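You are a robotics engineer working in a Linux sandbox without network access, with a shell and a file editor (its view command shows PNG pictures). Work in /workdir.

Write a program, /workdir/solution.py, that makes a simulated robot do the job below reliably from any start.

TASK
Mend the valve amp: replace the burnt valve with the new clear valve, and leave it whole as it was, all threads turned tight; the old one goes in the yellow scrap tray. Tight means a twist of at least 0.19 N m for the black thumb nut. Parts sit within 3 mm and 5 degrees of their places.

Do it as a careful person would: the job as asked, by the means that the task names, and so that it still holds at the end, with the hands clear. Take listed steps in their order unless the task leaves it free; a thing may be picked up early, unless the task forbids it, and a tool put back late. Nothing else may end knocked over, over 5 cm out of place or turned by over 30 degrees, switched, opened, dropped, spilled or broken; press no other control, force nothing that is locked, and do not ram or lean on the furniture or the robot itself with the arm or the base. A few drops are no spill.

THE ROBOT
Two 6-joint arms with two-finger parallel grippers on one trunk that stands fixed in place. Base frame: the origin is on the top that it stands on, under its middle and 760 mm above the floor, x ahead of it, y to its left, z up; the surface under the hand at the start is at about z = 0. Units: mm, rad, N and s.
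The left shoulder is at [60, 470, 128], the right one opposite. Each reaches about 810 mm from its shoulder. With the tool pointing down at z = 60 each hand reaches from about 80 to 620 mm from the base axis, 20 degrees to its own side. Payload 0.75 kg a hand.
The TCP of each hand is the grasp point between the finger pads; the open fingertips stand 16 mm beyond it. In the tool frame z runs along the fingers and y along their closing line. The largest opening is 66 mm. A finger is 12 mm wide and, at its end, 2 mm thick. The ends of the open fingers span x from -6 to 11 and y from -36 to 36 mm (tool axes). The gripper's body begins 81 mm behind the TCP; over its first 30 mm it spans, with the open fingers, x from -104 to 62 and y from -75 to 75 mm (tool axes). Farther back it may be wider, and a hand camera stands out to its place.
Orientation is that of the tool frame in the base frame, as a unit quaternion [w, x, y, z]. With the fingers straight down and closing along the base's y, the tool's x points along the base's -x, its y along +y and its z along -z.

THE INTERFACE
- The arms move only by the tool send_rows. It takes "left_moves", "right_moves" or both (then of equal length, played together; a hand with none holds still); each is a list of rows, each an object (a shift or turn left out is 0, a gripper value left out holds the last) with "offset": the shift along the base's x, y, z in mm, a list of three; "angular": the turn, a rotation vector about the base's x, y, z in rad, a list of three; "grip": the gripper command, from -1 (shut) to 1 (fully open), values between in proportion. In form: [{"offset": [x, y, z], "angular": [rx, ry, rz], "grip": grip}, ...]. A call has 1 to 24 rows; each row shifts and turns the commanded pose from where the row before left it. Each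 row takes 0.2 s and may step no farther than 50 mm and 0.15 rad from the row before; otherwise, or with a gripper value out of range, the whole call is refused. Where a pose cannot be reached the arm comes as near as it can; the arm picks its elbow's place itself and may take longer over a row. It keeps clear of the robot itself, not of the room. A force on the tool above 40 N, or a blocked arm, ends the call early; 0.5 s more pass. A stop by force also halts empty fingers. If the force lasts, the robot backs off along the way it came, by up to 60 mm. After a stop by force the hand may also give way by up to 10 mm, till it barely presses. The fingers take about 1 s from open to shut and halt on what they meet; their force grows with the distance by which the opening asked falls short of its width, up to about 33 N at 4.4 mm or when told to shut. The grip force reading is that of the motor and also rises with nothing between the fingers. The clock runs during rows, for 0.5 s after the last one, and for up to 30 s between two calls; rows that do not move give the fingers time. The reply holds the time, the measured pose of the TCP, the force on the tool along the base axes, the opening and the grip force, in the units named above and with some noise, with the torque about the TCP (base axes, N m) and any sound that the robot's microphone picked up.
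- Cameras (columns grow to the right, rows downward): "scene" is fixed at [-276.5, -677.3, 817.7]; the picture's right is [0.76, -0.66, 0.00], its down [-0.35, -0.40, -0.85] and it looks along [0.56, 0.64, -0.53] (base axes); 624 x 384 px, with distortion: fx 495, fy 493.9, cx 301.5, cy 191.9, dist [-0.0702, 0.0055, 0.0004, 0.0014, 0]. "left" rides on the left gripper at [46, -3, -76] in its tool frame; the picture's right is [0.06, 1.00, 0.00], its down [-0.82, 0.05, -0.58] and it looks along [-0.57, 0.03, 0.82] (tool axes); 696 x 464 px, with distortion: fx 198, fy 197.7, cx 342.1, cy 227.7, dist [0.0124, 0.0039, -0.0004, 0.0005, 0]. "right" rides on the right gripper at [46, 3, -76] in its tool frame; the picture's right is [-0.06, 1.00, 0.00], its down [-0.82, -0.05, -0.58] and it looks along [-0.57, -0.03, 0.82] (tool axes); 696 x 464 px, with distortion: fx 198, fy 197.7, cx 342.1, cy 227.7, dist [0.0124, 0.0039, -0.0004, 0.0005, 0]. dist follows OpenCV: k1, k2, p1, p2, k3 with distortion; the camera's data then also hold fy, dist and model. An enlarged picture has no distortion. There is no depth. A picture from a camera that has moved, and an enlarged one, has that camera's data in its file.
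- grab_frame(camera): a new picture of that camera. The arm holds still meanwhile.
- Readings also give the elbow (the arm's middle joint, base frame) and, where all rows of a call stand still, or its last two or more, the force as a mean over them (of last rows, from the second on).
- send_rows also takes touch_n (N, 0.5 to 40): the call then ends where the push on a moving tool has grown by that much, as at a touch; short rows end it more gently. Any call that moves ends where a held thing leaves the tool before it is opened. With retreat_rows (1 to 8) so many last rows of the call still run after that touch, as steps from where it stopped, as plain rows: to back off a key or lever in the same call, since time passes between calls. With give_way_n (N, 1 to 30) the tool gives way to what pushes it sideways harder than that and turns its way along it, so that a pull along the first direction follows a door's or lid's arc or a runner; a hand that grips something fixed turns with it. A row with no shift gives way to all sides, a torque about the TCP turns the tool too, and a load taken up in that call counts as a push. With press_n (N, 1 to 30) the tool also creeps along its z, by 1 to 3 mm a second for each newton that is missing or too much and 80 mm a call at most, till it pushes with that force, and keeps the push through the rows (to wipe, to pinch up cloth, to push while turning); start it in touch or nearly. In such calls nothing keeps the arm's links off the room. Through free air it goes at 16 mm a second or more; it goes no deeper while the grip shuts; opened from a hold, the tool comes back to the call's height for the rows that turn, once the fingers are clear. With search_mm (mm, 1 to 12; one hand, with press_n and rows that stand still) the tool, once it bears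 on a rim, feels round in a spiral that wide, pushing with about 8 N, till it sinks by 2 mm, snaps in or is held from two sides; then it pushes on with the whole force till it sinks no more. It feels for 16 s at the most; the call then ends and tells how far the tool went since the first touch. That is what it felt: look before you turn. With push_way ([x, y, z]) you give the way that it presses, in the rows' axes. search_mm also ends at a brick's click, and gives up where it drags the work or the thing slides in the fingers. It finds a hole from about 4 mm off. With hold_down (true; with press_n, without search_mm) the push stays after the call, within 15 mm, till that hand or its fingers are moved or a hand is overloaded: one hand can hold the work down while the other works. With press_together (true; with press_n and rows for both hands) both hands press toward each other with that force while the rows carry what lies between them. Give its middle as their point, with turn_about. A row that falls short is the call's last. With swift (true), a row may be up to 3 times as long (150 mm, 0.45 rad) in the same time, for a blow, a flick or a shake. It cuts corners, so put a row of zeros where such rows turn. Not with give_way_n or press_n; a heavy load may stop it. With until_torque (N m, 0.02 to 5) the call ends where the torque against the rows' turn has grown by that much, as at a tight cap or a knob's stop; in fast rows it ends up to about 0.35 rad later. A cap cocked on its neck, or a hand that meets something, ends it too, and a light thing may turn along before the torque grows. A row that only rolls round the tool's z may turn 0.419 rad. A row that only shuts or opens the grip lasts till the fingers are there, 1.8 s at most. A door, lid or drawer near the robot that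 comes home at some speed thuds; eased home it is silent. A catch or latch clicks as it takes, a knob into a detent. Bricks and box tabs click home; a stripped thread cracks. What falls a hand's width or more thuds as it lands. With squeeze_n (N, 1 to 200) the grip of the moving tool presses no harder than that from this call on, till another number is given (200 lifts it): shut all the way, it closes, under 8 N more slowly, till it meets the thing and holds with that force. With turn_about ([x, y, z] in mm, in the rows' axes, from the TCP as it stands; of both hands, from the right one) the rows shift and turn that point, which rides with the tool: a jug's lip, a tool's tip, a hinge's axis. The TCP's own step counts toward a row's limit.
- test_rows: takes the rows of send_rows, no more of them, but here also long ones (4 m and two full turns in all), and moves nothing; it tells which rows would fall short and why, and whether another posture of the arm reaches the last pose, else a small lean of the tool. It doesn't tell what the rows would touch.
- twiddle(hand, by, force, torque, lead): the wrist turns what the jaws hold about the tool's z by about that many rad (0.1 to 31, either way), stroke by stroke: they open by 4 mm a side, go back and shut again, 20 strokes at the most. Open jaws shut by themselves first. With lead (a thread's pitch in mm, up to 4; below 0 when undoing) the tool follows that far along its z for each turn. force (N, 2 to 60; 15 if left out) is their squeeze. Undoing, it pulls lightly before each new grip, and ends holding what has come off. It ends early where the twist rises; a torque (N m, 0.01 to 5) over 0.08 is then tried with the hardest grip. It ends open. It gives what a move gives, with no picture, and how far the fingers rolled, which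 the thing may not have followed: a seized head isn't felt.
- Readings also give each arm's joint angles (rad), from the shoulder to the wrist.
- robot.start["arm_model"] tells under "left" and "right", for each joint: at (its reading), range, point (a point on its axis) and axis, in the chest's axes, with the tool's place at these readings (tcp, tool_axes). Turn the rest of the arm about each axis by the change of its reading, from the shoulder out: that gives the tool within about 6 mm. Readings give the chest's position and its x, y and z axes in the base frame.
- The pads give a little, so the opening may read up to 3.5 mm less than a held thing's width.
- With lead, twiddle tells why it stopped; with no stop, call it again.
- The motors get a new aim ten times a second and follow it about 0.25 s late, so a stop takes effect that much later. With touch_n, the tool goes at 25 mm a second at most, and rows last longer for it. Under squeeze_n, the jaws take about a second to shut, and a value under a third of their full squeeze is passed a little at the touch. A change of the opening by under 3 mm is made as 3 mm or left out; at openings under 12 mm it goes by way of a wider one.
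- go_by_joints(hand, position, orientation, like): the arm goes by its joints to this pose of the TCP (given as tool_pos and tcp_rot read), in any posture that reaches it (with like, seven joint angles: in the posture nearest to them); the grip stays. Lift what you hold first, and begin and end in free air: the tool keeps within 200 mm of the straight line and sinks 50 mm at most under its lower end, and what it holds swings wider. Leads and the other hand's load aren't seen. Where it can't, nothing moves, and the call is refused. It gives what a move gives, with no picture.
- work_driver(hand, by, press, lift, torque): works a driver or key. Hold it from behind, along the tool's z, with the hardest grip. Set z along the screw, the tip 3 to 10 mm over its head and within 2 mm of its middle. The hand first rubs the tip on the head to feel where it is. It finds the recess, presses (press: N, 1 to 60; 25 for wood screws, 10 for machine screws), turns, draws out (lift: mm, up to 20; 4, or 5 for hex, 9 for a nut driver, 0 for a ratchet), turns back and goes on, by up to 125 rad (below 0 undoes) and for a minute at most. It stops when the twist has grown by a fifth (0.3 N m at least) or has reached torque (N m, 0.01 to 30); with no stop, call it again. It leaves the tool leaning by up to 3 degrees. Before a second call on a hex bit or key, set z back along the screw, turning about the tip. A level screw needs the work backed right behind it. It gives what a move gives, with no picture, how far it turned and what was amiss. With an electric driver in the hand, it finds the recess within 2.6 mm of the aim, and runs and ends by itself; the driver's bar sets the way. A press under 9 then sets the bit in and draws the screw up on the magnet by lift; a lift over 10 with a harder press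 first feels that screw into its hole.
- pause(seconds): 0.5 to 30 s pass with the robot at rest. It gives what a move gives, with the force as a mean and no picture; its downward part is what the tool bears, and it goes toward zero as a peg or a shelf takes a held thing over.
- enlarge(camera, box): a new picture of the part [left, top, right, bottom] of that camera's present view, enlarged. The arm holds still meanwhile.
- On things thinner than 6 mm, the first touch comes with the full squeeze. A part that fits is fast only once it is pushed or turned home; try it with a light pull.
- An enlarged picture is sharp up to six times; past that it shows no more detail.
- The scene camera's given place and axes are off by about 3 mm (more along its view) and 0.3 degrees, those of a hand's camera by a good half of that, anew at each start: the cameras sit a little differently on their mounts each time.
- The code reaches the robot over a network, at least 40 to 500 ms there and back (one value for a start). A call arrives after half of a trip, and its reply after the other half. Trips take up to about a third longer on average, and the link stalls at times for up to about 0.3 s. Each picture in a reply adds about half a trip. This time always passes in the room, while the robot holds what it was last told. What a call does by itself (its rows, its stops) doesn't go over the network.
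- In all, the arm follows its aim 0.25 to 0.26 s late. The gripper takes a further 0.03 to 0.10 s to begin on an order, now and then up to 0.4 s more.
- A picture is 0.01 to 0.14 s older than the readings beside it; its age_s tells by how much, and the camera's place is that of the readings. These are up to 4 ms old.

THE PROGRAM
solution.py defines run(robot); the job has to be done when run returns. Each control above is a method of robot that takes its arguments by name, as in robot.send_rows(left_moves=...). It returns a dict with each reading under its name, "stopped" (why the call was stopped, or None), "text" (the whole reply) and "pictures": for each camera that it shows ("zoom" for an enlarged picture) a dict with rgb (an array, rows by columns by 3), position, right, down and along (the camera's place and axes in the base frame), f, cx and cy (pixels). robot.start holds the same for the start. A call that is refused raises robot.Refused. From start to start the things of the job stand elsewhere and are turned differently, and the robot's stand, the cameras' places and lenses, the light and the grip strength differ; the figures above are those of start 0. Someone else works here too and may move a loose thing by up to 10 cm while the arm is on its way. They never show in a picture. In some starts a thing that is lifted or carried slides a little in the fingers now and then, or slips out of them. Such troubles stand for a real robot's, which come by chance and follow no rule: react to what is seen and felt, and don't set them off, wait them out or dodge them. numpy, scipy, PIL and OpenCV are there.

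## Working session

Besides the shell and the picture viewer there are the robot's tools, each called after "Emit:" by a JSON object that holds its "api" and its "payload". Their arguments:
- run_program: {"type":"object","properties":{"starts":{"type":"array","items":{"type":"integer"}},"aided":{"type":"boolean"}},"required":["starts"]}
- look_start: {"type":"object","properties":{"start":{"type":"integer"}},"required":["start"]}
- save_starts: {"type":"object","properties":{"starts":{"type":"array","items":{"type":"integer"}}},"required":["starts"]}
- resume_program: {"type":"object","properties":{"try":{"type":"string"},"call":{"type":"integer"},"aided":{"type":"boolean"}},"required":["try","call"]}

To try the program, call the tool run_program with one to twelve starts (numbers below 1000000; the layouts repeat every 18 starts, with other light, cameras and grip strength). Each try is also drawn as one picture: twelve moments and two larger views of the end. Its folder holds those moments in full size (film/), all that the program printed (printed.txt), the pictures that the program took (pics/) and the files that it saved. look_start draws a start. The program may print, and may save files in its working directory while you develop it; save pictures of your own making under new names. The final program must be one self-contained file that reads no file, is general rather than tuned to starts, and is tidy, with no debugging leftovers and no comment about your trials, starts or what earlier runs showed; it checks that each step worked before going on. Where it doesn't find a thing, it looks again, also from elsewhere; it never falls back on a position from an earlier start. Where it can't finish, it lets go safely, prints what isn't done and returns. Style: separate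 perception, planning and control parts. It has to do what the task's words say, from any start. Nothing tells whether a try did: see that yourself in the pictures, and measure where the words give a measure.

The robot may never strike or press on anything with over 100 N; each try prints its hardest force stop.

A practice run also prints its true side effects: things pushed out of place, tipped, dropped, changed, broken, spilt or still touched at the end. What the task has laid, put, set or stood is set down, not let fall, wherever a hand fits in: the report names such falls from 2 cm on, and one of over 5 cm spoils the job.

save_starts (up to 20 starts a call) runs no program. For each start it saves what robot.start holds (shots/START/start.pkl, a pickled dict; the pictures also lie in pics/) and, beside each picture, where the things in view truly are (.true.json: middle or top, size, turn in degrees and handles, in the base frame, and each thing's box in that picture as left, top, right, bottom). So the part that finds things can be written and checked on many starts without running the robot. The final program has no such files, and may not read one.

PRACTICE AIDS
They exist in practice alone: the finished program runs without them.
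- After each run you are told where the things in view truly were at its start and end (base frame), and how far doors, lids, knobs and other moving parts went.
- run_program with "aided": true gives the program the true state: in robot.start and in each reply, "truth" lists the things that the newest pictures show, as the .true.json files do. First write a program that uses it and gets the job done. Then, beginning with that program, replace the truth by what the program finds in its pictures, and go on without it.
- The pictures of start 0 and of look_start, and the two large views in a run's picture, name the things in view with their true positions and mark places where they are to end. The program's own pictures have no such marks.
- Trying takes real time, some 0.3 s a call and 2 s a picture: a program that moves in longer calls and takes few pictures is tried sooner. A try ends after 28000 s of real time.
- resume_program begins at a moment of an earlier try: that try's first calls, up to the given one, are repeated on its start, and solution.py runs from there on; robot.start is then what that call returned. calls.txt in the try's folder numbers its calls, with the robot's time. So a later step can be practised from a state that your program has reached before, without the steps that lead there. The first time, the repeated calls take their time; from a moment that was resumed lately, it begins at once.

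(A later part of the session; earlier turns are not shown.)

```bash
cd /workdir && cat src/p3_perception.py
```

```text
# ======================================================================================
# Perception
# ======================================================================================

def brightness(rgb):
    return rgb.sum(-1) + 45.0


CUES = {
    "blue": lambda c: 3 * (c[..., 2] - c[..., 0]) / brightness(c),
    "warm": lambda c: 3 * (c[..., 0] - c[..., 2]) / brightness(c),
    "red": lambda c: 3 * (c[..., 0] - (c[..., 1] + c[..., 2]) / 2) / brightness(c),
    "light": lambda c: np.log(brightness(c)),
    "dark": lambda c: -np.log(brightness(c)),
}


def hue_within(centre, width, least_saturation, least_value):
    return lambda h, s, v: (abs(wrap(h - centre, 360)) < width) & (s > least_saturation) & (v > least_value)


COLOURS = {
    "red": hue_within(0, 13, 0.4, 0.1),
    "blue": hue_within(210, 30, 0.2, 0.08),
    "warm": hue_within(45, 23, 0.1, 0.15),
    "yellow": hue_within(56, 10, 0.45, 0.3),
    "glaring": lambda h, s, v: v > 0.97,
    "grey": lambda h, s, v: s * v < 0.22 * v + 0.03,
    "dark": lambda h, s, v: v < 0.65 * cv2.morphologyEx(v, cv2.MORPH_CLOSE, np.ones((35, 35), np.uint8)),
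}


class Picture:
    """One picture with its lens. Points are given in the camera's own frame."""

    def __init__(self, data):
        self.rgb = np.asarray(data["rgb"], np.float32)
        self.size = np.array(self.rgb.shape[1::-1])
        self.focal = np.array([data["f"], data.get("fy", data["f"])])
        self.centre = np.array([data["cx"], data["cy"]])
        self.dist = np.array(data.get("dist", np.zeros(5)), float)
        self.pose = axes_frame([data["right"], data["down"], data["along"]], data["position"])
        self.lens = np.eye(4)

    def project(self, points):
        depth = np.maximum(points[..., 2], 1.0)
        x, y = points[..., 0] / depth, points[..., 1] / depth
        k1, k2, p1, p2, k3 = self.dist
        r2 = np.minimum(x * x + y * y, 6.0)
        gain = 1 + r2 * (k1 + r2 * (k2 + r2 * k3))
        bent = np.stack([x * gain + 2 * p1 * x * y + p2 * (r2 + 2 * x * x),
                         y * gain + 2 * p2 * x * y + p1 * (r2 + 2 * y * y)], -1)
        return bent * self.focal + self.centre

    def shows(self, points, border=4):
        pixels = self.project(points)
        inside = np.all((pixels > border) & (pixels < self.size - 1 - border), axis=-1)
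        return inside & (points[..., 2] > 15)

    def colours(self, pixels):
        pixels = pixels.astype(np.float32)
        return cv2.remap(self.rgb, pixels[..., 0], pixels[..., 1], cv2.INTER_LINEAR,
                         borderMode=cv2.BORDER_REPLICATE)

    def mask(self, colour):
        """Where the picture has this colour."""
        smooth = cv2.GaussianBlur(self.rgb, (0, 0), 0.8) / 255
        return COLOURS[colour](*cv2.split(cv2.cvtColor(smooth, cv2.COLOR_RGB2HSV)))

    def find_edges(self, pixels, normals, cue, reach):
        """Searches along each outward normal; gives the way to the best edge, and its strength."""
        steps = np.arange(-reach - 4, reach + 4.01, 0.5)
        lines = pixels[:, None] + steps[:, None] * normals[:, None]
        along = normals[:, None, ::-1] * (-1, 1)
        profile = sum(self.colours(lines + k * along) for k in (-1, 0, 1)) / 3
        change = 2 * gaussian_filter1d(profile, 1.5, axis=1, order=1)
        if cue == "any":
            strength = 1.7 * norm(change, axis=2) / gaussian_filter1d(brightness(profile), 3, axis=1)
        else:
            strength = -2 * gaussian_filter1d(CUES[cue](profile), 2, axis=1, order=1)
        rows = np.arange(len(pixels))
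        best = 8 + np.argmax((strength * np.exp(-0.35 * (steps / reach) ** 2))[:, 8:-8], axis=1)
        slope = np.einsum("nsc,nc->ns", change, profile[rows, best + 4] - profile[rows, best - 4])
        near = best[:, None] + np.arange(-3, 4)
        peak = near[rows, np.argmax(slope[rows[:, None], near], axis=1)]
        before, at, after = (slope[rows, peak + k] for k in (-1, 0, 1))
        fraction = np.clip(0.5 * (before - after) / np.minimum(before - 2 * at + after, -1e-6), -1, 1)
        return steps[peak] + 0.5 * fraction, strength[rows, best]


class Body:
    """A rigid thing whose pose is estimated, relative to the thing that carries it."""

    def __init__(self, name, solids, slot):
        self.name, self.solids, self.slot = name, solids, slot
        self.parent, self.seat, self.located = None, np.eye(4), False


class World:
    """One Kalman filter over the arm's reading errors, the camera's mount and all parts' poses."""

    JOINT_ERROR = np.array([1.5, 1.5, 1.5, 2.5, 2.5, 3.0]) * DEG
    HAND_ERROR = np.array([0.7, 0.7, 0.7, 0.4 * DEG, 0.4 * DEG, 0.4 * DEG])
    MOUNT_ERROR = np.array([1.2, 1.2, 1.2, 0.2 * DEG, 0.2 * DEG, 0.2 * DEG])

    def __init__(self, chain, mount):
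        self.chain, self.joints, self.opening = chain, chain.zero, 66.0
        self.roll = mount[0, 0]
        self.state, self.cov = np.zeros(6), np.diag(self.JOINT_ERROR ** 2)
        self.bodies = []
        self.hand, self.camera = self.add("hand", []), self.add("camera", [])
        self.put(self.hand, None, np.eye(4), self.HAND_ERROR)
        self.put(self.camera, self.hand, mount, self.MOUNT_ERROR)

    def add(self, name, solids):
        body = Body(name, solids, slice(len(self.state), len(self.state) + 6))
        self.state, self.cov = np.pad(self.state, (0, 6)), np.pad(self.cov, (0, 6))
        self.bodies.append(body)
        return body

    @property
    def parts(self):
        return [body for body in self.bodies if body.solids and body.located]

    def put(self, body, parent, seat, doubt):
        """Starts a body's estimate anew, at this pose on this parent."""
        body.parent, body.seat, body.located = parent, seat, True
        self.state[body.slot] = self.cov[body.slot] = self.cov[:, body.slot] = 0
        self.loosen(body, doubt)

    def loosen(self, body, doubt):
        self.cov[body.slot, body.slot] += np.diag(np.square(doubt))

    def snapshot(self):
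        return self.state.copy(), self.cov.copy(), [(body.parent, body.seat, body.located) for body in self.bodies]

    def restore(self, snapshot):
        self.state, self.cov = snapshot[0].copy(), snapshot[1].copy()
        for body, placing in zip(self.bodies, snapshot[2]):
            body.parent, body.seat, body.located = placing

    def follow(self, joints, opening):
        """Takes new joint readings; what was known of the hand's local error fades as it moves."""
        kept, slot = np.exp(-norm(joints - self.joints) / 0.3), self.hand.slot
        self.joints, self.opening = joints, opening
        self.state[slot] *= kept
        self.cov[slot] *= kept
        self.cov[:, slot] *= kept
        self.loosen(self.hand, self.HAND_ERROR * np.sqrt(1 - kept ** 2))

    def layout(self, state):
        """Each body's pose, and how it moves with the state."""
        result = {None: (np.eye(4), np.zeros((6, len(state))))}

        def place(body):
            if body not in result:
                base, sway = place(body.parent)
                sway = sway.copy()
                if body is self.hand:
                    base, sway[:, :6] = self.chain.forward(self.joints + state[:6])
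                pose = base @ body.seat @ small(state[body.slot])
                sway[:, body.slot] = twist_map(frame((base @ body.seat)[:3, :3], pose[:3, 3]))
                result[body] = pose, sway
            return result[body]

        for body in self.bodies:
            place(body)
        return result

    def pose(self, body, on=None):
        layout = self.layout(self.state)
        return inverse(layout[on][0]) @ layout[body][0]

    def joints_for(self, pose, near):
        """The joint readings at which the hand truly has this pose, or None."""
        offsets = self.state[:6]
        joints = self.chain.solve(pose @ inverse(small(self.state[self.hand.slot])), near + offsets)
        return None if joints is None else joints - offsets

    def behind_fingers(self, points):
        """Which points (camera frame) lie behind the fingers, at their present opening."""
        x, y = np.moveaxis(points[..., :2] / np.maximum(points[..., 2:], 1.0), -1, 0)
        across, down = abs(x + self.roll * y), y - self.roll * x + 0.228
        tip = self.opening * 0.0052
        return (down > -0.04 + 0.08 * (across - tip)) & (across > tip * (1 + 1.08 * np.maximum(down, 0)) - 0.035)


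class Edges:
    """Points on a solid's outline (in its body's frame), and where the picture shows them."""

    def __init__(self, body, solid, points, pixels, normals, found):
        self.body, self.solid, self.points = body, solid, points
        self.pixels, self.normals, self.found = pixels, normals, found


class Fit:
    """Brings the outlines of the parts onto the edges in a picture of the hand's camera."""

    SPACING = 6.0

    def __init__(self, world, picture):
        self.world, self.picture = world, picture
        self.state, self.cov, self.edges = world.state, world.cov, []

    def outline(self, solid, to_view):
        """Evenly spread points of a solid's silhouette, with their pixels and outward normals."""
        corners = apply(to_view, solid.points)
        if corners[:, 2].max() < 15:
            return None
        eye = inverse(to_view)[:3, 3]
        towards = solid.points - eye
        if solid.planes is None:
            if eye[2] < solid.points[0, 2] + 1:
                return None
            axis = np.array([0, 0, -1.0])
        else:
            axis = -solid.planes[np.argmax(solid.planes @ np.r_[eye, 1]), :3]
        if (towards @ axis).min() < 1:
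            return None
        side = np.cross(axis, np.eye(3)[np.argmin(abs(axis))])
        flat = towards @ np.column_stack([side, np.cross(axis, side)]) / (towards @ axis)[:, None]
        ring = solid.points[ConvexHull(flat).vertices]
        ring = np.vstack([ring, ring[:1]])
        run = np.r_[0, np.cumsum(norm(np.diff(ring, axis=0), axis=1))]
        depth = max(norm(towards, axis=1).min(), 60.0)
        count = int(np.clip(run[-1] * self.picture.focal[0] / depth / self.SPACING, 12, 260))
        at = (np.arange(count) + 0.5) * run[-1] / count
        points, ahead, behind = (np.column_stack([np.interp(at + d, run, c, period=run[-1]) for c in ring.T])
                                 for d in (0, 0.4 * run[-1] / count, -0.4 * run[-1] / count))
        straight = norm(ahead - behind, axis=1) > 0.77 * run[-1] / count
        keep = straight & self.picture.shows(apply(to_view, points))
        pixels, ahead, behind = (self.picture.project(apply(to_view, p[keep])) for p in (points, ahead, behind))
        normals = (ahead - behind)[:, ::-1] * (1, -1)
        return points[keep], pixels, normals / (norm(normals, axis=1, keepdims=True) + 1e-9)

    def hidden(self, points, layout, own=None, margin=0.0):
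        """Which of these points (base frame) the fingers or other solids hide from the camera."""
        camera = layout[self.world.camera][0]
        result = self.world.behind_fingers(apply(inverse(camera), points))
        for body in self.world.parts:
            to_body = inverse(layout[body][0])
            eye, ends = apply(to_body, camera[:3, 3]), apply(to_body, points)
            length = norm(ends - eye, axis=1)
            for solid in body.solids:
                if solid is own or solid.planes is None:
                    continue
                height = solid.planes @ np.r_[eye, 1] - margin
                rate = (ends - eye) @ solid.planes[:, :3].T
                cross = -height / np.where(abs(rate) < 1e-9, 1e-9, rate)
                enters = np.where(rate < 0, cross, 0).max(1)
                leaves = np.where(rate >= 0, cross, np.inf).min(1)
                result |= (enters < leaves) & (enters < 1 - (1.5 + 2 * margin) / length)
        return result

    def visible(self, solids):
        """The outlines of these (body, solid) pairs as far as they are in view: body, solid, points, pixels, normals."""
        layout = self.world.layout(self.state)
        to_camera = inverse(layout[self.world.camera][0] @ self.picture.lens)
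        drawn = [(body, solid, self.outline(solid, to_camera @ layout[body][0])) for body, solid in solids]
        drawn = [(body, solid, outline) for body, solid, outline in drawn if outline and len(outline[0])]
        if not drawn:
            return []
        points = [apply(layout[body][0], outline[0]) for body, _, outline in drawn]
        seen = np.split(~self.hidden(np.vstack(points), layout), np.cumsum([len(each) for each in points])[:-1])
        return [(body, solid, *(values[keep] for values in outline))
                for (body, solid, outline), keep in zip(drawn, seen) if keep.any()]

    def match(self, reach):
        """Looks for the edges of all solids that can't be mistaken within this reach (pixels)."""
        layout, solids = self.world.layout(self.state), []
        for body in self.world.parts:
            for solid in body.solids:
                depth = norm(apply(layout[body][0], solid.points.mean(0)) - layout[self.world.camera][0][:3, 3])
                if solid.cue and reach <= max(2.5, solid.clear * self.picture.focal[0] / depth):
                    solids.append((body, solid))
        self.edges = []
        for body, solid, points, pixels, normals in self.visible(solids):
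            way, strength = self.picture.find_edges(pixels, normals, solid.cue, reach)
            self.edges.append(Edges(body, solid, points, pixels + way[:, None] * normals, normals, strength > 0.04))

    def slide(self, body, reach):
        """Shifts a body's outline sideways by up to reach mm. Gives the best contrast along it, and that shift."""
        steps = np.arange(-reach, reach + 0.1, 1.5)
        shifts = np.stack(np.meshgrid(steps, steps, [0.0]), -1).reshape(-1, 3)
        to_camera = inverse(self.world.pose(self.world.camera) @ self.picture.lens)
        total, count = np.zeros(len(shifts)), 20
        for _, solid, points, _, normals in self.visible([(body, solid) for solid in body.solids if solid.cue]):
            pixels = self.picture.project(apply(to_camera, apply(self.world.pose(body), points) + shifts[:, None]))
            inner, outer = (self.picture.colours(pixels + way * normals) for way in (-2, 2))
            contrast = (1.7 * norm(inner - outer, axis=-1) / brightness((inner + outer) / 2) if solid.cue == "any"
                        else CUES[solid.cue](inner) - CUES[solid.cue](outer))
            total, count = total + np.clip(contrast, 0, 0.4).sum(1), count + len(points)
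        return total.max() / count, shifts[np.argmax(total)]

    def misfit(self, edges, layout):
        """The misfit in pixels, its change with the state, and the misfit that is to be expected."""
        (pose, sway), (camera, camera_sway) = layout[edges.body], layout[self.world.camera]
        camera = camera @ self.picture.lens
        points = apply(pose, edges.points)
        seen = apply(inverse(camera), points)
        error = np.sum((self.picture.project(seen) - edges.pixels) * edges.normals, axis=1)
        scale = self.picture.focal[0] / seen[:, 2:]
        pull = scale * np.column_stack([edges.normals, -np.sum(edges.normals * seen[:, :2], axis=1) / seen[:, 2]])
        pull = pull @ camera[:3, :3].T
        slope = np.hstack([pull, np.cross(points, pull)]) @ (sway - camera_sway)
        return error, slope, np.hypot(0.35, 0.15 * norm(pull, axis=1))

    def solve(self, reach):
        prior, cov = self.world.state, self.world.cov
        for _ in range(4 if self.edges else 0):
            layout = self.world.layout(self.state)
            error, slope, noise = map(np.concatenate, zip(*(self.misfit(e, layout) for e in self.edges)))
            noise = np.maximum(noise, reach / 8)
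            weight = np.concatenate([e.found for e in self.edges]) / (1 + (error / noise) ** 2) / (3 * noise) ** 2
            information = slope.T @ (slope * weight[:, None])
            self.cov = np.linalg.solve(np.eye(len(prior)) + cov @ information, cov)
            self.state = prior + self.cov @ (slope.T @ (weight * (slope @ (self.state - prior) - error)))

    def doubt(self):
        """The angle by which the least certain part may lie off its expected place in the view."""
        layout, angles = self.world.layout(self.state), [1.2 * DEG]
        camera, camera_sway = layout[self.world.camera]
        for body in self.world.parts:
            pose, sway = layout[body]
            sway, way = sway - camera_sway, pose[:3, 3] - camera[:3, 3]
            sway = np.cross((sway[:3] + np.cross(sway[3:].T, pose[:3, 3]).T).T, way / (way @ way))
            angles.append(2 * np.sqrt(np.trace(sway.T @ self.cov @ sway)))
        return min(max(angles), 6 * DEG)

    def track(self):
        """Fits from coarse to fine."""
        reach = self.doubt() * self.picture.focal[0]
        while True:
            self.match(max(round(reach), 2))
            self.solve(reach)
            if reach < 1.5:
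                return self
            reach *= 0.55

    def agreement(self, *things):
        """How many outline points of these bodies or solids are in view, and the share that lies on edges."""
        layout, good = self.world.layout(self.state), [np.zeros(0)]
        for edges in self.edges:
            if edges.body in things or edges.solid in things:
                error, _, noise = self.misfit(edges, layout)
                good.append(edges.found & (abs(error) < 2 * noise))
        good = np.concatenate(good)
        return len(good), good.sum() / max(len(good), 1)

    def shows(self, thing, share=0.55):
        count, good = self.agreement(thing)
        return count >= 12 and good >= share

    def score(self, *bodies):
        count, good = self.agreement(*bodies)
        return count * (good - 0.4)

    def accept(self):
        self.world.state, self.world.cov = self.state.copy(), (self.cov + self.cov.T) / 2
```

```bash
cd /workdir && cat src/p3_search.py src/p4_planning.py
```

```text
class Plan:
    """A level slice of the room around a point, as one picture shows it."""

    def __init__(self, picture, camera, centre, reach, cell, blocked=None):
        steps = np.arange(-reach, reach + 0.1, cell)
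        self.cell, self.points = cell, centre + np.stack(np.meshgrid(steps, steps, [0.0]), -1)[:, :, 0]
        seen = apply(inverse(camera @ picture.lens), self.points)
        self.pixels = picture.project(seen).astype(np.float32)
        self.valid = picture.shows(seen, 0)
        if blocked:
            self.valid[self.valid.copy()] = ~blocked(self.points[self.valid])

    def of(self, image):
        values = cv2.remap(image.astype(np.float32), self.pixels[..., 0], self.pixels[..., 1], cv2.INTER_LINEAR)
        return values * self.valid

    def within(self, pose, half):
        return np.all(abs(apply(inverse(pose), self.points)[..., :2]) < half, axis=-1)

    def find(self, values, half, band, count=1):
        """The best places for a rectangle (or a disc, given one radius) high in value, with a low band round it."""
        size = int((norm(half) + band) / self.cell)
        grid = np.stack(np.meshgrid(*[np.arange(-size, size + 1) * self.cell] * 2), -1)
        yaws = np.arange(0, np.pi, 3 * DEG) if len(half) == 2 else [0.0]
        scores = []
        for yaw in yaws:
            local = abs(grid @ rot((0, 0, yaw))[:2, :2]) if len(half) == 2 else norm(grid, axis=-1, keepdims=True)
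            outside = (local - half).max(-1)
            kernel = ((outside < 0) * 2.0 - (outside < band)) / (outside < 0).sum()
            scores.append(cv2.filter2D(values.astype(np.float32), -1, kernel, borderType=cv2.BORDER_CONSTANT))
        turns, best = np.argmax(scores, axis=0), np.max(scores, axis=0)
        places = []
        for _ in range(count):
            at = np.unravel_index(np.argmax(best), best.shape)
            places.append((float(best[at]), upright(self.points[at], yaws[turns[at]])))
            best[norm(self.points - self.points[at], axis=-1) < 1.7 * max(half)] = -np.inf
        return places


def by_score(rated):
    """The items of (score, item) pairs, best first."""
    return [item for _, item in sorted(rated, key=lambda pair: -pair[0])]


def find_mats(picture, camera, blocked=None):
    """The scores and poses, up to a half turn, of what looks like a blue mat with something red on it."""
    plan, over = (Plan(picture, camera, (300, 0, MAT_HEIGHT + z), 750, 6, blocked) for z in (0, CHASSIS_HEIGHT))
    red = over.of(picture.mask("red"))
    return [(score, pose) for score, pose in plan.find(plan.of(picture.mask("blue")), MAT_HALF, 60, 3)
            if score > 0.08 and red[over.within(pose, np.subtract(MAT_HALF, 20))].mean() > 0.02]


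class Sign:
    """How a loose part shows from above: as a patch of a colour, so far over its support.

    The part has one of the given poses on that patch, shifted by up to reach.
    """

    def __init__(self, colour, half, height, poses, reach, doubt):
        self.colour, self.half, self.height = colour, half, height
        self.poses, self.reach, self.doubt = poses, reach, doubt


LYING = frame(rot((0, -np.pi / 2, 0))) @ shift(z=-VALVE_HEIGHT / 2)
NUT_SIGN = Sign("dark", (NUT_RADIUS,), 8.0, [shift(z=-8.0)], 6, spread(2, 4, 8))
GUARD_SIGN = Sign("grey", GUARD_HALF, GUARD_DEPTH, [shift()], 6, spread(4, 6, 8, 4))
VALVE_SIGN = Sign("dark", (GLASS_RADIUS,), VALVE_RADIUS,
                  [upright((0, 0, 0), yaw * DEG) @ LYING @ shift(z=16) for yaw in range(0, 360, 6)], 18, spread(2, 3, 4))


class Bench(World):
    """The world of this job: a board with the amp, a spare valve and the scrap tray on it."""

    def __init__(self, chain, mount):
        super().__init__(chain, mount)
        self.board, self.amp = self.add("board", BOARD), self.add("amp", AMP)
        self.guard, self.tray = self.add("guard", GUARD), self.add("tray", TRAY)
        self.nuts = [self.add("thumb nut", NUT) for _ in STUDS]
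        self.valves = [self.add("fitted valve", VALVE) for _ in SOCKETS]
        self.spare = self.add("new valve", VALVE)
        self.taken_from = None

    @property
    def held(self):
        return next((body for body in self.parts if body.parent is self.hand), None)

    def take(self, body):
        """From now on the part goes with the hand."""
        self.taken_from = body.parent, self.pose(body, body.parent)
        self.put(body, self.hand, self.pose(body, self.hand), spread(0.8, 0.5, 1.0, 1.0 * (body is self.guard)))

    def lose(self, body):
        """Gives a part up for lost. What is left of its estimate is the place where it last rested."""
        rest = self.taken_from if body is self.held else (body.parent, self.pose(body, body.parent))
        self.put(body, *rest, spread(0, 0))
        body.located = False

    def lies(self, body):
        return tilt_of(self.pose(body)) > 45 * DEG

    def middle(self, body, on=None):
        return apply(self.pose(body, on), (0, 0, VALVE_HEIGHT / 2 * (body.solids is VALVE)))

    def offset(self, body, seat):
        """How far a part lies beside and over a seat on the amp, and by how much it is turned from it."""
        pose = inverse(seat) @ self.pose(body, self.amp)
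        turn = norm(rotvec(pose[:3, :3])) if body is self.guard else tilt_of(pose)
        return norm(pose[:2, 3]), pose[2, 3], turn

    def sits(self, body, seat, height):
        """Whether a part is on a seat of the amp, or at most so far over it."""
        beside, over, turn = self.offset(body, seat)
        return body is not self.held and beside < 4 and over < height and turn < 10 * DEG

    def in_tray(self, body):
        middle = self.middle(body, self.tray)
        return body is not self.held and np.all(abs(middle[:2]) < np.subtract(TRAY_HALF, 15)) and middle[2] < 28

    def blocked(self, picture, by_parts=False):
        """A test for the points that the fingers hide in the present view, and the parts too if asked."""
        layout = self.layout(self.state)
        if by_parts:
            return lambda points: Fit(self, picture).hidden(points, layout, margin=2.0)
        return lambda points: self.behind_fingers(apply(inverse(layout[self.camera][0]), points))

    def plan(self, picture, centre, reach, cell, by_parts=False):
        return Plan(picture, self.pose(self.camera), centre, reach, cell, self.blocked(picture, by_parts))

    def update(self, picture):
        """Follows all located parts in a new picture, also a held one that has slid in the fingers."""
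        held = self.held
        for body in (self.board, self.amp):
            self.loosen(body, spread(0.15, 0, 0, 0.03))
        if held:
            self.loosen(held, spread(0.5, 0.5, 1.0, 0.5 * (held is self.guard)))
        fit = Fit(self, picture).track()
        if held and not fit.shows(held, 0.6):
            self.loosen(held, spread(3, 4, 6, 3 * (held is self.guard)))
            fit = max(fit, Fit(self, picture).track(), key=lambda each: each.score(held))
        fit.accept()
        if self.guard.located and self.guard.parent is not self.amp:
            self.count_slots(picture)
        return fit

    def count_slots(self, picture):
        """The guard also fits a picture when it is placed whole slots off; this moves it to where it fits best."""
        seat, rated = self.guard.seat, []
        for slots in range(-3, 4):
            self.guard.seat, fit = seat @ shift(y=slots * SLOT_PITCH), Fit(self, picture)
            fit.match(2)
            rated.append((fit.score(self.guard) + 5 * (slots == 0), self.guard.seat))
        self.guard.seat = by_score(rated)[0]

    def choose(self, picture, guesses, judged):
        """Tries each guess, a list of arguments for put, and keeps the one that fits the picture best."""
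        before, trials = self.snapshot(), []
        for guess in guesses:
            self.restore(before)
            for placing in guess:
                self.put(*placing)
            fit = Fit(self, picture).track()
            trials.append((fit.score(*judged), (fit, self.snapshot())))
        fit, best = by_score(trials)[0]
        self.restore(best)
        return fit

    def mats(self, picture):
        return by_score(find_mats(picture, self.pose(self.camera), self.blocked(picture)))

    def find_amp(self, picture, mat):
        """The pose of the red chassis on or at this mat, up to a half turn, or None."""
        plan = self.plan(picture, mat[:3, 3] + CHASSIS_HEIGHT * UP, 420, 3)
        red = plan.of(picture.mask("red")) * plan.within(mat, np.add(MAT_HALF, 30))
        score, pose = plan.find(red, CHASSIS_HALF, 25)[0]
        return raised(pose, -CHASSIS_HEIGHT) if score > 0.08 else None

    def untouched(self):
        """The placings of all parts as they are before the repair."""
        return [(self.guard, self.amp, shift(*GUARD_AT, GUARD_HEIGHT), spread(0.5, 0.05, 0.05, 0.25)),
                (self.spare, self.board, shift(*BLOCK_AT, BLOCK_HEIGHT), spread(0.5, 0.1)),
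                *((nut, self.amp, shift(*at, GUARD_HEIGHT), spread(0.1, 0.1)) for nut, at in zip(self.nuts, STUDS)),
                *((valve, self.amp, shift(*at, SOCKET_HEIGHT), spread(0.1, 0.2, 0.3))
                  for valve, at in zip(self.valves, SOCKETS))]

    def discover(self, picture):
        """Locates the board and the amp in a view from above. True if they are seen beyond doubt."""
        if self.amp.located:
            fit = Fit(self, picture).track()
            if fit.shows(BOARD[0], 0.65) and fit.shows(AMP[0], 0.65):
                fit.accept()
                return True
        parts = [] if self.amp.located else self.untouched()
        turns = [upright((0, 0, 0), yaw) for yaw in (0, np.pi)]
        for mat in self.mats(picture):
            amp, before = self.find_amp(picture, mat), self.snapshot()
            if amp is None:
                continue
            guesses = [[(self.board, None, mat @ first, spread(30, 2, 0.1, 4)),
                        (self.amp, self.board, inverse(mat @ first) @ amp @ second, spread(12, 0.1, 0.03, 3)), *parts]
                       for first in turns for second in turns]
            fit = self.choose(picture, guesses, self.bodies)
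            if fit.shows(self.board, 0.65) and fit.shows(self.amp) and (not parts or fit.shows(self.guard, 0.6)):
                fit.accept()
                return True
            self.restore(before)
        return False

    def on_board(self, pose):
        """A pose at the mat's height as a seat on the board, lowered to the table where it is beside the mat."""
        seat = inverse(self.pose(self.board)) @ pose
        return seat if np.all(abs(seat[:2, 3]) < np.add(MAT_HALF, 5)) else raised(seat, -MAT_HEIGHT)

    def tray_colour(self, picture, plan):
        """Where a plan has the tray's colour. Off the mat, only a pure yellow tells it from wood."""
        pale = picture.mask("warm") | picture.mask("glaring") & ~picture.mask("blue")
        return np.where(plan.within(self.pose(self.board), MAT_HALF), plan.of(pale), plan.of(picture.mask("yellow")))

    def find_tray(self, picture):
        """Locates the tray, if most of it is in view."""
        self.tray.located, board = False, self.pose(self.board)
        plan = self.plan(picture, board[:3, 3] + 15 * UP, 440, 3.5, by_parts=True)
        yellow = self.tray_colour(picture, plan) * plan.within(board, np.add(MAT_HALF, 130))
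        score, pose = plan.find(yellow, TRAY_HALF, 20)[0]
        if score > 0.5:
            self.put(self.tray, self.board, self.on_board(raised(pose, -15)), spread(0, 0))
        return self.tray.located

    def tray_floor(self, picture):
        """The shares of the tray's floor, as far as it is in view, that are yellow and that something dark covers."""
        tray = self.pose(self.tray)
        plan = self.plan(picture, tray[:3, 3] + (TRAY_HEIGHT + 3) * UP, 70, 2, by_parts=True)
        floor = plan.within(tray, np.subtract(TRAY_HALF, 6)) & plan.valid
        if not floor.any():
            return 0.0, 0.0
        light = plan.of(picture.rgb.max(-1))[floor]
        return self.tray_colour(picture, plan)[floor].mean(), np.mean(light < 0.35 * np.percentile(light, 70))

    def supports(self, body):
        """The level tops that a loose part may lie on, each with its half size."""
        tops = [(self.board, 0, np.add(MAT_HALF, 150)), (self.amp, CHASSIS_HEIGHT, CHASSIS_HALF),
                (self.guard, 0, GUARD_HALF), (self.tray, TRAY_FLOOR, TRAY_HALF)]
        if body is self.guard:
            tops = [tops[0], (self.amp, GUARD_HEIGHT - GUARD_DEPTH, np.add(CHASSIS_HALF, 30))]
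        return [(top, raised(self.pose(top), height), half) for top, height, half in tops
                if top.located and top is not self.held]

    def sign(self, body):
        return NUT_SIGN if body.solids is NUT else GUARD_SIGN if body.solids is GUARD else VALVE_SIGN

    def patches(self, body, picture):
        """The patches of a picture that are likeliest to be a lost part, as poses on the board."""
        sign, rated = self.sign(body), []
        mask = picture.mask(sign.colour)
        for top, surface, half in self.supports(body):
            plan = self.plan(picture, surface[:3, 3] + sign.height * UP, max(half) + 20, 2.5, by_parts=True)
            for score, patch in plan.find(plan.of(mask) * plan.within(surface, np.add(half, 15)), sign.half, 6, 5):
                seat = self.on_board(patch) if top is self.board else inverse(self.pose(self.board)) @ patch
                if score > 0.2:
                    rated.append((score + 0.2 * np.all(abs(seat[:2, 3]) < MAT_HALF), seat))
        return by_score(rated)[:4]

    def recognise(self, body, patch, picture):
        """Locates a lost part, if a close picture shows it at this patch."""
        sign, before, rated = self.sign(body), self.snapshot(), []
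        for pose in sign.poses:
            self.put(body, self.board, patch @ pose, sign.doubt)
            contrast, way = Fit(self, picture).slide(body, sign.reach)
            rated.append((contrast, shift(*way @ self.pose(self.board)[:3, :3]) @ body.seat))
        self.restore(before)
        return self.confirm([(body, self.board, seat, sign.doubt) for seat in by_score(rated)[:3]], picture, 0.68)

    def recall(self, body, picture):
        """Locates a lost part, if a close picture shows it where it last rested."""
        return self.confirm([(body, body.parent, body.seat, spread(2, 2, 2, 2 * (body is self.guard)))], picture, 0.58)

    def confirm(self, placings, picture, share):
        body, before = placings[0][0], self.snapshot()
        fit = self.choose(picture, [[placing] for placing in placings], [body])
        if fit.shows(body, share) and fit.agreement(body)[0] > 30:
            fit.accept()
        else:
            self.restore(before)
        return body.located

    def gloss(self, picture, valve):
        """How strongly the top of a valve mirrors the room: a good valve's does, a burnt one's is dull."""
        pose = inverse(self.pose(self.camera) @ picture.lens) @ self.pose(valve)
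        dome = lathe([(radius, VALVE_HEIGHT - 0.03 * radius ** 2) for radius in np.arange(3, 12.1, 0.5)])
        light = CUES["light"](picture.colours(picture.project(apply(pose, dome).reshape(-1, 32, 3))))
        return float(np.mean(abs(light[2:] - light[:-2])) + np.mean(abs(light - np.roll(light, 1, axis=1))))


# ======================================================================================
# Planning
# ======================================================================================

FINGER_REACH = 15.7


class Hold:
    """How a kind of part is held: the TCP's height on it, its width there, the opening before, the squeeze.

    The part reaches from depth under its own origin to top over it.
    """

    def __init__(self, height, width, opening, squeeze, depth, top, yaws):
        self.height, self.width, self.opening, self.squeeze = height, width, opening, squeeze
        self.depth, self.yaws = depth, np.radians(yaws)
        self.hover = top + FINGER_REACH - height + 25


NUT_HOLD = Hold(19.0, 2 * NUT_RADIUS - 1, 40, 22, 0.0, NUT_HEIGHT, range(0, 360, 15))
GUARD_HOLD = Hold(5.0, 2 * GUARD_HALF[0], 66, 28, GUARD_DEPTH, 0.0, (-90, 90))
VALVE_HOLD = Hold(52.0, 2 * GLASS_RADIUS - 1, 46, 200, PIN_LENGTH, VALVE_HEIGHT, range(0, 360, 15))


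def hand_distance(points, opening):
    """How far each point (tool frame) lies from the fingers, the gripper's body and the camera."""
    x, y, z = points[:, 0], abs(points[:, 1]), points[:, 2]
    back = FINGER_REACH - z
    finger = np.max([-back, back - 97, opening / 2 - y, 0.9 * (y - opening / 2 - 3 - 0.45 * back),
                     abs(x - 2.5) - 8.5 - 0.25 * back], axis=0)
    body = np.max([z + 81, -104 - x, x - 62, y - 75], axis=0)
    camera = np.max([z + 60, abs(x - 50) - 25, y - 25], axis=0)
    return np.min([finger, body, camera], axis=0)


class Planner:
    """Chooses grasps, parking places and ways that the arm can reach and that keep the hand clear."""

    ROOM = 12.0

    def __init__(self, bench):
        self.bench, self.chain = bench, bench.chain

    def hold(self, body):
        return NUT_HOLD if body.solids is NUT else GUARD_HOLD if body.solids is GUARD else VALVE_HOLD

    def bearing(self, point):
        """The heading from the shoulder to a point."""
        x, y = point[:2] - self.chain.shoulder[:2]
        return np.arctan2(y, x)

    def wrist_turn(self, pose):
        return abs(wrap(yaw_of(pose) - self.bearing(pose[:3, 3])))

    def joints(self, pose):
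        """The joint readings for a pose that the arm reaches with some height to spare, or None."""
        joints = self.bench.joints_for(pose, self.chain.zero)
        if joints is None:
            return None
        joints[5] = wrap(joints[5])
        spare = self.bench.joints_for(raised(pose, 12), joints)
        return joints if self.chain.allows(joints) and self.chain.allows(spare) else None

    def within_reach(self, pose):
        """The pose, leaning outward as little as it takes for the arm to reach it."""
        axis = np.cross(heading_way(self.bearing(pose[:3, 3])), UP)
        for lean in np.radians(range(0, 51, 3)):
            leaning = moved(pose, np.r_[0, 0, 0, axis * lean])
            if self.joints(leaning) is not None:
                return leaning
        raise Trouble("a place is out of the arm's reach")

    def obstacles(self, *ignored):
        layout = self.bench.layout(self.bench.state)
        return np.vstack([apply(layout[body][0], solid.skin) for body in self.bench.parts
                          if body not in ignored and body.parent is not self.bench.hand
                          for solid in body.solids if solid.planes is not None])

    def fence(self):
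        """Points a little beyond the board's far side, where other things may stand."""
        board = self.bench.pose(self.bench.board)
        side = np.sign(board[:2, 0] @ (board[:2, 3] - self.chain.shoulder[:2]))
        return apply(board, [(side * (MAT_HALF[0] + 50), y, z) for y in range(-300, 301, 15) for z in (60, 110, 160)])

    def grips(self, body):
        """The hand's poses on a part to choose from. A fallen new valve is taken aslant, to be stood up."""
        hold = self.hold(body)
        if not self.bench.lies(body):
            return [pointing_down((0, 0, hold.height), yaw) for yaw in hold.yaws]
        slant = (55 if body is self.bench.spare else 90) * DEG
        return [pointing_down((3.5, 0, 44), yaw, lean) for yaw, lean in ((0, -slant), (np.pi, slant))]

    def best(self, choices, obstacles, opening):
        """Of (choice, hand poses) pairs, the choice that is reachable and roomy, with little wrist turn.

        Also gives the room that is left round the hand.
        """
        points, rated = np.vstack([obstacles, self.fence()]), []
        for choice, poses in choices:
            room = min(self.ROOM, *(hand_distance(apply(inverse(pose), points), opening).min() for pose in poses))
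            rated.append((room - max(map(self.wrist_turn, poses)), (choice, poses, room)))
        for choice, poses, room in by_score(rated):
            if all(self.joints(raised(pose, 30)) is not None for pose in poses):
                return choice, room
        return None, -np.inf

    def best_grip(self, body, places, obstacles):
        choices = [(grip, [place @ grip for place in places]) for grip in self.grips(body)]
        return self.best(choices, obstacles, self.hold(body).opening)

    def grip(self, body, *goals):
        """The hand's pose on a part for taking it from where it lies to these poses."""
        grip, room = self.best_grip(body, [self.bench.pose(body), *goals], self.obstacles(body))
        if room < -8:
            raise Trouble(f"the hand can't get at the {body.name}")
        return grip

    def carrying(self, body, support, seat):
        """The hand's pose that puts the held part at this pose on a support."""
        return self.bench.pose(support) @ seat @ self.bench.pose(self.bench.hand, body)

    def turned(self, body, support, seat, obstacles=None, count=24):
        """A seat for the held part, turned about the vertical as suits the hand best, and the room that it leaves."""
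        seats = [upright(seat[:3, 3], yaw) @ frame(seat[:3, :3]) for yaw in np.arange(count) * 2 * np.pi / count]
        return self.best([(each, [self.carrying(body, support, each)]) for each in seats],
                         self.obstacles(body) if obstacles is None else obstacles, self.hold(body).opening)

    def seat(self, body, support, seat):
        seat, room = self.turned(body, support, seat)
        if room < -8:
            raise Trouble(f"the hand can't get the {body.name} to its place")
        return seat

    def flat_seat(self, valve, middle):
        """A seat on the board for a valve that is held lying, with its middle at this pose's origin."""
        seats = [middle @ upright((0, 0, 0), yaw) @ LYING for yaw in np.arange(4) * np.pi / 2]
        seat, room = self.best([(each, [self.carrying(valve, self.bench.board, each)]) for each in seats],
                               self.obstacles(valve), VALVE_HOLD.opening)
        if room < -8:
            raise Trouble(f"the hand can't get the {valve.name} to its place")
        return seat

    def parking(self, body):
        """A free seat on the mat for the held part: the guard's next to the amp, others far from it."""
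        bench, hold = self.bench, self.hold(body)
        board, amp = bench.pose(bench.board), bench.pose(bench.amp, bench.board)[:3, 3]
        shoulder, obstacles = apply(inverse(board), self.chain.shoulder), self.obstacles(body)
        others, skin = cKDTree(obstacles[:, :2]), np.vstack([solid.skin for solid in body.solids])
        rows = np.arange(25 - MAT_HALF[1], MAT_HALF[1] - 24.9, 5)
        if body is bench.guard:
            seats = [upright((0, y, hold.depth), np.pi / 2) for y in rows]
            seats.sort(key=lambda seat: norm(seat[:3, 3] - amp))
        else:
            seats = [shift(x, y, hold.depth) for x in np.arange(-60, 61, 5) for y in rows[::-3]]
            seats.sort(key=lambda seat: 0.1 * norm(seat[:3, 3] - shoulder) - abs(seat[1, 3] - amp[1]))
        for least in (self.ROOM, self.ROOM / 2, 0):
            for seat in seats:
                free = others.query(apply(board @ seat, skin)[:, :2])[0].min()
                if norm(seat[:2, 3] - shoulder[:2]) > 180 and free > least + 3:
                    seat, room = self.turned(body, bench.board, seat, obstacles, len(hold.yaws))
                    if room >= least and self.wrist_turn(self.carrying(body, bench.board, seat)) < 1.3:
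                        return seat
        raise Trouble(f"there is no free place for the {body.name}")

    def laying(self, valve, place):
        """The hand's poses that stand a held valve's foot beyond a place and then let the valve swing down on it."""
        length = norm(apply(self.bench.pose(valve, self.bench.hand), (0, 0, -PIN_LENGTH)))
        points, rated = self.obstacles(valve, self.bench.tray), []
        for lean in np.radians([20, 30, 40, 50]):
            for turn in np.radians(range(-60, 61, 15)):
                yaw = self.bearing(place) + turn
                foot = place + 36 * heading_way(yaw)
                poses = [pointing_down(foot + length * (np.cos(t) * UP - np.sin(t) * heading_way(yaw))
                                       + 2 * np.sin(t) * UP, yaw, lean) for t in np.linspace(lean, 72 * DEG, 12)]
                room = min(hand_distance(apply(inverse(pose), points), VALVE_HOLD.opening).min() for pose in poses)
                rated.append((min(room, self.ROOM) / 2 - abs(turn) - 3 * lean, poses))
        for poses in by_score(rated):
            if all(self.joints(pose) is not None for pose in (raised(poses[0], 50), poses[-1])):
                return poses
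        raise Trouble("the place for the valve is out of the arm's reach")

    def transit_height(self):
        hold = self.hold(self.bench.held) if self.bench.held else None
        return MAT_HEIGHT + STUD_HEIGHT + 25 + (hold.height + hold.depth if hold else FINGER_REACH)

    def over(self, pose):
        return raised(pose, max(self.transit_height() - pose[2, 3], 0))

    def way(self, *corners):
        """Poses along straight lines through the corners; those between may lean to stay within reach."""
        poses = []
        for start, end in zip(corners, corners[1:]):
            step = gap(start, end)
            count = int(np.ceil(max(norm(step[:3]) / 32, norm(step[3:]) / 0.12, 0.01)))
            poses += [self.within_reach(moved(start, step * k / count)) for k in range(1, count + 1)]
        return poses

    def view(self, point, height, along=None, ahead=0.0):
        """A pose at this height from which the camera sees the point clear of the fingers, or None.

        The picture's width runs along the y axis of the pose along, if one is given. The line of sight
        runs the given angle ahead of the tool's axis.
        """
        yaw = self.bearing(point)
        if along is not None:
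            yaw += wrap(yaw_of(along) - yaw, np.pi)
        for lean in np.radians(range(0, 51, 5)):
            pose = pointing_down((0, 0, 0), yaw, lean)
            eye = apply(pose, self.bench.camera.seat[:3, 3])
            sight = np.tan(lean + ahead) * heading_way(yaw) - UP
            pose[:3, 3] = point - sight * (height + eye[2] - point[2]) - eye
            if self.joints(pose) is not None:
                return pose
        return None

    def views(self, points, *manner):
        return (view for view in (self.view(point, *manner) for point in points) if view is not None)

    def overviews(self, mat):
        """Views of a whole mat from high above."""
        return self.views([apply(mat, (0, y, 0)) for y in (0, 70, -70)], 330, mat, 9 * DEG)

    def sweep(self):
        """Views of the room before the arm."""
        x, y, _ = self.chain.shoulder
        return self.views([np.array([x + 220, y * share, 0]) for share in (0.5, 0, 1)], 330, np.eye(4), 9 * DEG)

    def search_views(self, body):
        """Views that cover the board and its surroundings, beginning where a part was last."""
        board, last = self.bench.pose(self.bench.board), self.bench.pose(body)[:3, 3]
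        points = [apply(board, (x, y, 0)) for x in (-90, 0, 70) for y in (-240, -120, 0, 120, 240)]
        return self.views(sorted(points, key=lambda point: norm(point - last)), 290, board, 6 * DEG)
```

```bash
cd /workdir && cat src/p5_control.py
```

```text
# ======================================================================================
# Control
# ======================================================================================

class Friction:
    """Learns how far each joint comes to rest off its order: its sag, plus its play in the way that it last went."""

    PLAY = np.array([4.5, 11.0, 9.0, 2.5, 2.5, 3.0]) * 1e-3
    SCATTER = np.array([2.0, 3.0, 3.0, 1.5, 1.5, 1.5]) * 1e-3
    CHANGE = np.array([0.005, 0.04, 0.03, 0.005, 0.02, 0.005])

    def __init__(self):
        self.state = np.column_stack([np.zeros(6), self.PLAY])
        self.cov = np.array([np.diag([0.015, 0.3 * play]) ** 2 for play in self.PLAY])

    def lag(self, way):
        return self.state[:, 0] + way * self.state[:, 1]

    def learn(self, lag, way, distance):
        for joint, (state, cov) in enumerate(zip(self.state, self.cov)):
            cov += np.diag([7e-4 + self.CHANGE[joint] * distance, self.PLAY[joint] * (0.02 + 0.2 * distance)]) ** 2
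            if way[joint]:
                row = np.array([1, way[joint]])
                gain = cov @ row / (row @ cov @ row + self.SCATTER[joint] ** 2)
                state += gain * (lag[joint] - row @ state)
                cov -= np.outer(gain, row @ cov)


class Arm:
    """Moves one hand to true poses, by way of the bench's estimate of the reading errors.

    The big joints stick and slip, so the last millimetres are made sideways by the wrist alone,
    and up and down by the shoulder alone.
    """

    SHOULDER, WRIST = [1], [3, 4, 5]
    STIFFNESS = np.array([120, 250, 260, np.inf, np.inf, np.inf])
    WRIST_RANGE = 2.85
    CAMERA_SHIFT = shift(-2.8)

    def __init__(self, robot, side):
        self.robot, self.side, self.chain = robot, side, Chain(robot.start, side)
        self.command = self.read_pose(robot.start)
        mount = inverse(self.command) @ Picture(robot.start["pictures"][side]).pose
        self.bench = Bench(self.chain, self.CAMERA_SHIFT @ mount)
        self.friction, self.trim = Friction(), np.zeros(6)
        self.take(robot.start)

    def read_pose(self, reply):
        return quaternion_frame(reply[self.side + "_tcp_rot"], reply[self.side + "_tool_pos"])

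    def take(self, reply):
        rough = np.array(reply[self.side + "_joint angles"])[self.chain.live]
        joints = self.chain.solve(self.read_pose(reply), rough)
        self.reply, self.opening = reply, reply[self.side + "_opening"]
        self.bench.follow(rough if joints is None else joints, self.opening)

    @property
    def joints(self):
        return self.bench.joints

    @property
    def pose(self):
        return self.bench.pose(self.bench.hand)

    @property
    def twist(self):
        """The torque against a roll that tightens, friction included."""
        return -self.command[:3, 2] @ self.reply[self.side + "_torque"]

    @property
    def push(self):
        return self.reply[self.side + "_wrist_force"][2]

    def heard(self, sound):
        return sound in str(self.reply.get("heard", ""))

    def call(self, control, **arguments):
        try:
            return getattr(self.robot, control)(**arguments)
        except self.robot.Refused as refusal:
            raise Trouble(f"the robot refused a call ({refusal})") from refusal

    def sync(self):
        """Orders the present pose outright, so that the order is known exactly. Needs free air."""
        pose = self.chain.forward(self.joints)[0]
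        self.take(self.call("go_by_joints", hand=self.side, position=pose[:3, 3].tolist(),
                            orientation=quaternion_of(pose).tolist(), like=list(self.reply[self.side + "_joint angles"])))
        self.command = pose

    def lag(self):
        orders = self.chain.solve(self.command, self.joints)
        return None if orders is None else orders - self.joints

    def rows_to(self, orders, least=1):
        rows, last = [], self.command
        for joints in orders:
            pose = self.chain.forward(joints)[0]
            step, last = gap(last, pose), pose
            count = int(np.ceil(max(norm(step[:3]) / 48, norm(step[3:]) / 0.145, least)))
            rows += [{"offset": (step[:3] / count).tolist(), "angular": (step[3:] / count).tolist()}] * count
        return rows

    def send(self, rows, **options):
        """Plays the rows; True if they ran to their end."""
        for first in range(0, len(rows), 24):
            batch = rows[first:first + 24]
            self.take(self.call("send_rows", **{self.side + "_moves": batch}, **options))
            if self.reply["stopped"]:
                self.command = self.read_pose(self.reply)
                return False
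            for row in batch:
                self.command = moved(self.command, np.r_[row.get("offset", (0, 0, 0)), row.get("angular", (0, 0, 0))])
        return True

    def drive(self, path, free=True):
        """Goes through these joint readings. In free air, the miss at the end teaches the joints' friction."""
        before, anchor, way, orders = self.joints, self.joints, np.zeros(6), []
        for joints in path:
            if not self.chain.allows(joints):
                raise Trouble("a pose is out of the arm's reach")
            going = abs(joints - anchor) > 8e-4
            way, anchor = np.where(going, np.sign(joints - anchor), way), np.where(going, joints, anchor)
            orders.append(joints + self.friction.lag(way))
        self.trim = np.zeros(6)
        if not self.send(self.rows_to(orders, 2 / len(orders))):
            return False
        if free and self.lag() is not None:
            self.friction.learn(self.lag(), way, norm((self.joints - before)[:3]))
        return True

    def follow(self, poses, free=True):
        path = [self.joints]
        for pose in poses:
            path.append(self.bench.joints_for(pose, path[-1]))
            if path[-1] is None:
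                raise Trouble("a pose is out of the arm's reach")
        return self.drive(path[1:], free)

    def glide(self, goal, step, free=True):
        """Goes straight to the goal, by this many mm a row."""
        start = self.pose
        way = gap(start, goal)
        count = int(np.ceil(max(norm(way[:3]) / step, norm(way[3:]) / 0.1, 1)))
        return self.follow([moved(start, way * k / count) for k in range(1, count + 1)], free)

    def fine_steps(self, goal, tip):
        """The turns of shoulder and of wrist that bring a tool point to its place, and how far each moves it."""
        pose, twists = self.chain.forward(self.joints)
        twists[:3] += np.cross(twists[3:].T, apply(pose, tip)).T
        task, used = twists[[0, 1, 2, 5]] * np.c_[[1, 1, 1, 60]], self.SHOULDER + self.WRIST
        joints = self.bench.joints_for(goal, self.joints)
        if joints is None:
            raise Trouble("a pose is out of the arm's reach")
        step = np.zeros(6)
        step[used] = np.linalg.solve(task[:, used], task @ (joints - self.joints))
        shoulder = step * np.isin(range(6), self.SHOULDER)
        return shoulder, norm(task @ shoulder), step - shoulder, norm(task @ (step - shoulder))

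    def settle(self, goal, tolerance, tip=(0, 0, 0), above=0.0):
        """Brings a tool point to its place at the goal, or so far above it that the shoulder alone takes it there."""
        shoulder, _, _, _ = self.fine_steps(goal, tip)
        lift = self.fine_steps(raised(goal, above), tip)[0] - shoulder
        for _ in range(3):
            shoulder, _, wrist, _ = self.fine_steps(goal, tip)
            rest = self.bench.joints_for(goal, self.joints) - self.joints - shoulder - wrist
            if norm(rest[[0, 2]]) < 0.009:
                break
            self.drive([self.joints + shoulder + wrist + rest + lift])
        for _ in range(5):
            shoulder, _, wrist, beside = self.fine_steps(goal, tip)
            high = abs(self.pose[2, 3] - goal[2, 3] - above) > 1 + above / 5
            if beside < tolerance and not high:
                break
            self.drive([self.joints + wrist + high * (shoulder + lift)])

    def sink(self, depth):
        """Lowers the hand slowly by the shoulder alone."""
        shoulder = self.fine_steps(raised(self.pose, -depth), (0, 0, 0))[0]
        return self.drive([self.joints + shoulder * share for share in np.linspace(0, 1, 2 + int(depth / 1.5))[1:]], False)

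    def bear(self, line, force):
        """Pushes down with this force (pulls up with a negative one) while keeping to the line of a pose."""
        joints = self.bench.joints_for(raised(line, self.pose[2, 3] - line[2, 3]), self.joints)
        if joints is None:
            raise Trouble("a pose is out of the arm's reach")
        self.trim = (self.trim + 0.8 * (joints - self.joints)) if force else np.zeros(6)
        give = self.chain.torques(joints, -force * UP) / self.STIFFNESS
        return self.send(self.rows_to([joints + self.friction.lag(0) + self.trim + give], 2))

    def relax(self):
        """Takes all push off the hand where it is."""
        return self.bear(self.pose, 0)

    def rise(self, height, **options):
        """Shifts straight up, or down, by plain rows, which need no exact knowledge of the order."""
        count = int(np.ceil(abs(height) / 10))
        return self.send([{"offset": [0.0, 0.0, float(height / count)]}] * count, **options) if count else True

    def roll(self, angle, step=0.41, **options):
        """Rolls about the tool's axis, positive to tighten."""
        count = int(np.ceil(abs(angle) / step))
        return self.send([{"angular": (self.command[:3, 2] * angle / count).tolist()}] * count, **options)

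    def roll_to(self, wrist, **options):
        return abs(self.joints[5] - wrist) < 0.02 or self.roll(self.joints[5] - wrist, **options)

    def grip(self, opening, **options):
        return self.send([{"grip": float(np.clip(opening / 33 - 1, -1, 1))}], **options)

    def picture(self):
        self.whole = Picture(self.call("grab_frame", camera=self.side)["pictures"][self.side])
        return self.whole

    def close_up(self, point, zoom=3.0):
        """An enlarged picture round a point of the view, of which a whole picture has just been taken."""
        half = self.whole.size / zoom / 2
        pixel = self.whole.project(apply(inverse(self.bench.pose(self.bench.camera)), point))
        centre = np.clip(pixel, half, self.whole.size - half)
        box = [int(v) for v in (*(centre - half), *(centre + half))]
        picture = Picture(self.call("enlarge", camera=self.side, box=box)["pictures"]["zoom"])
        picture.lens = frame(self.whole.pose[:3, :3].T @ picture.pose[:3, :3])
        return picture
```

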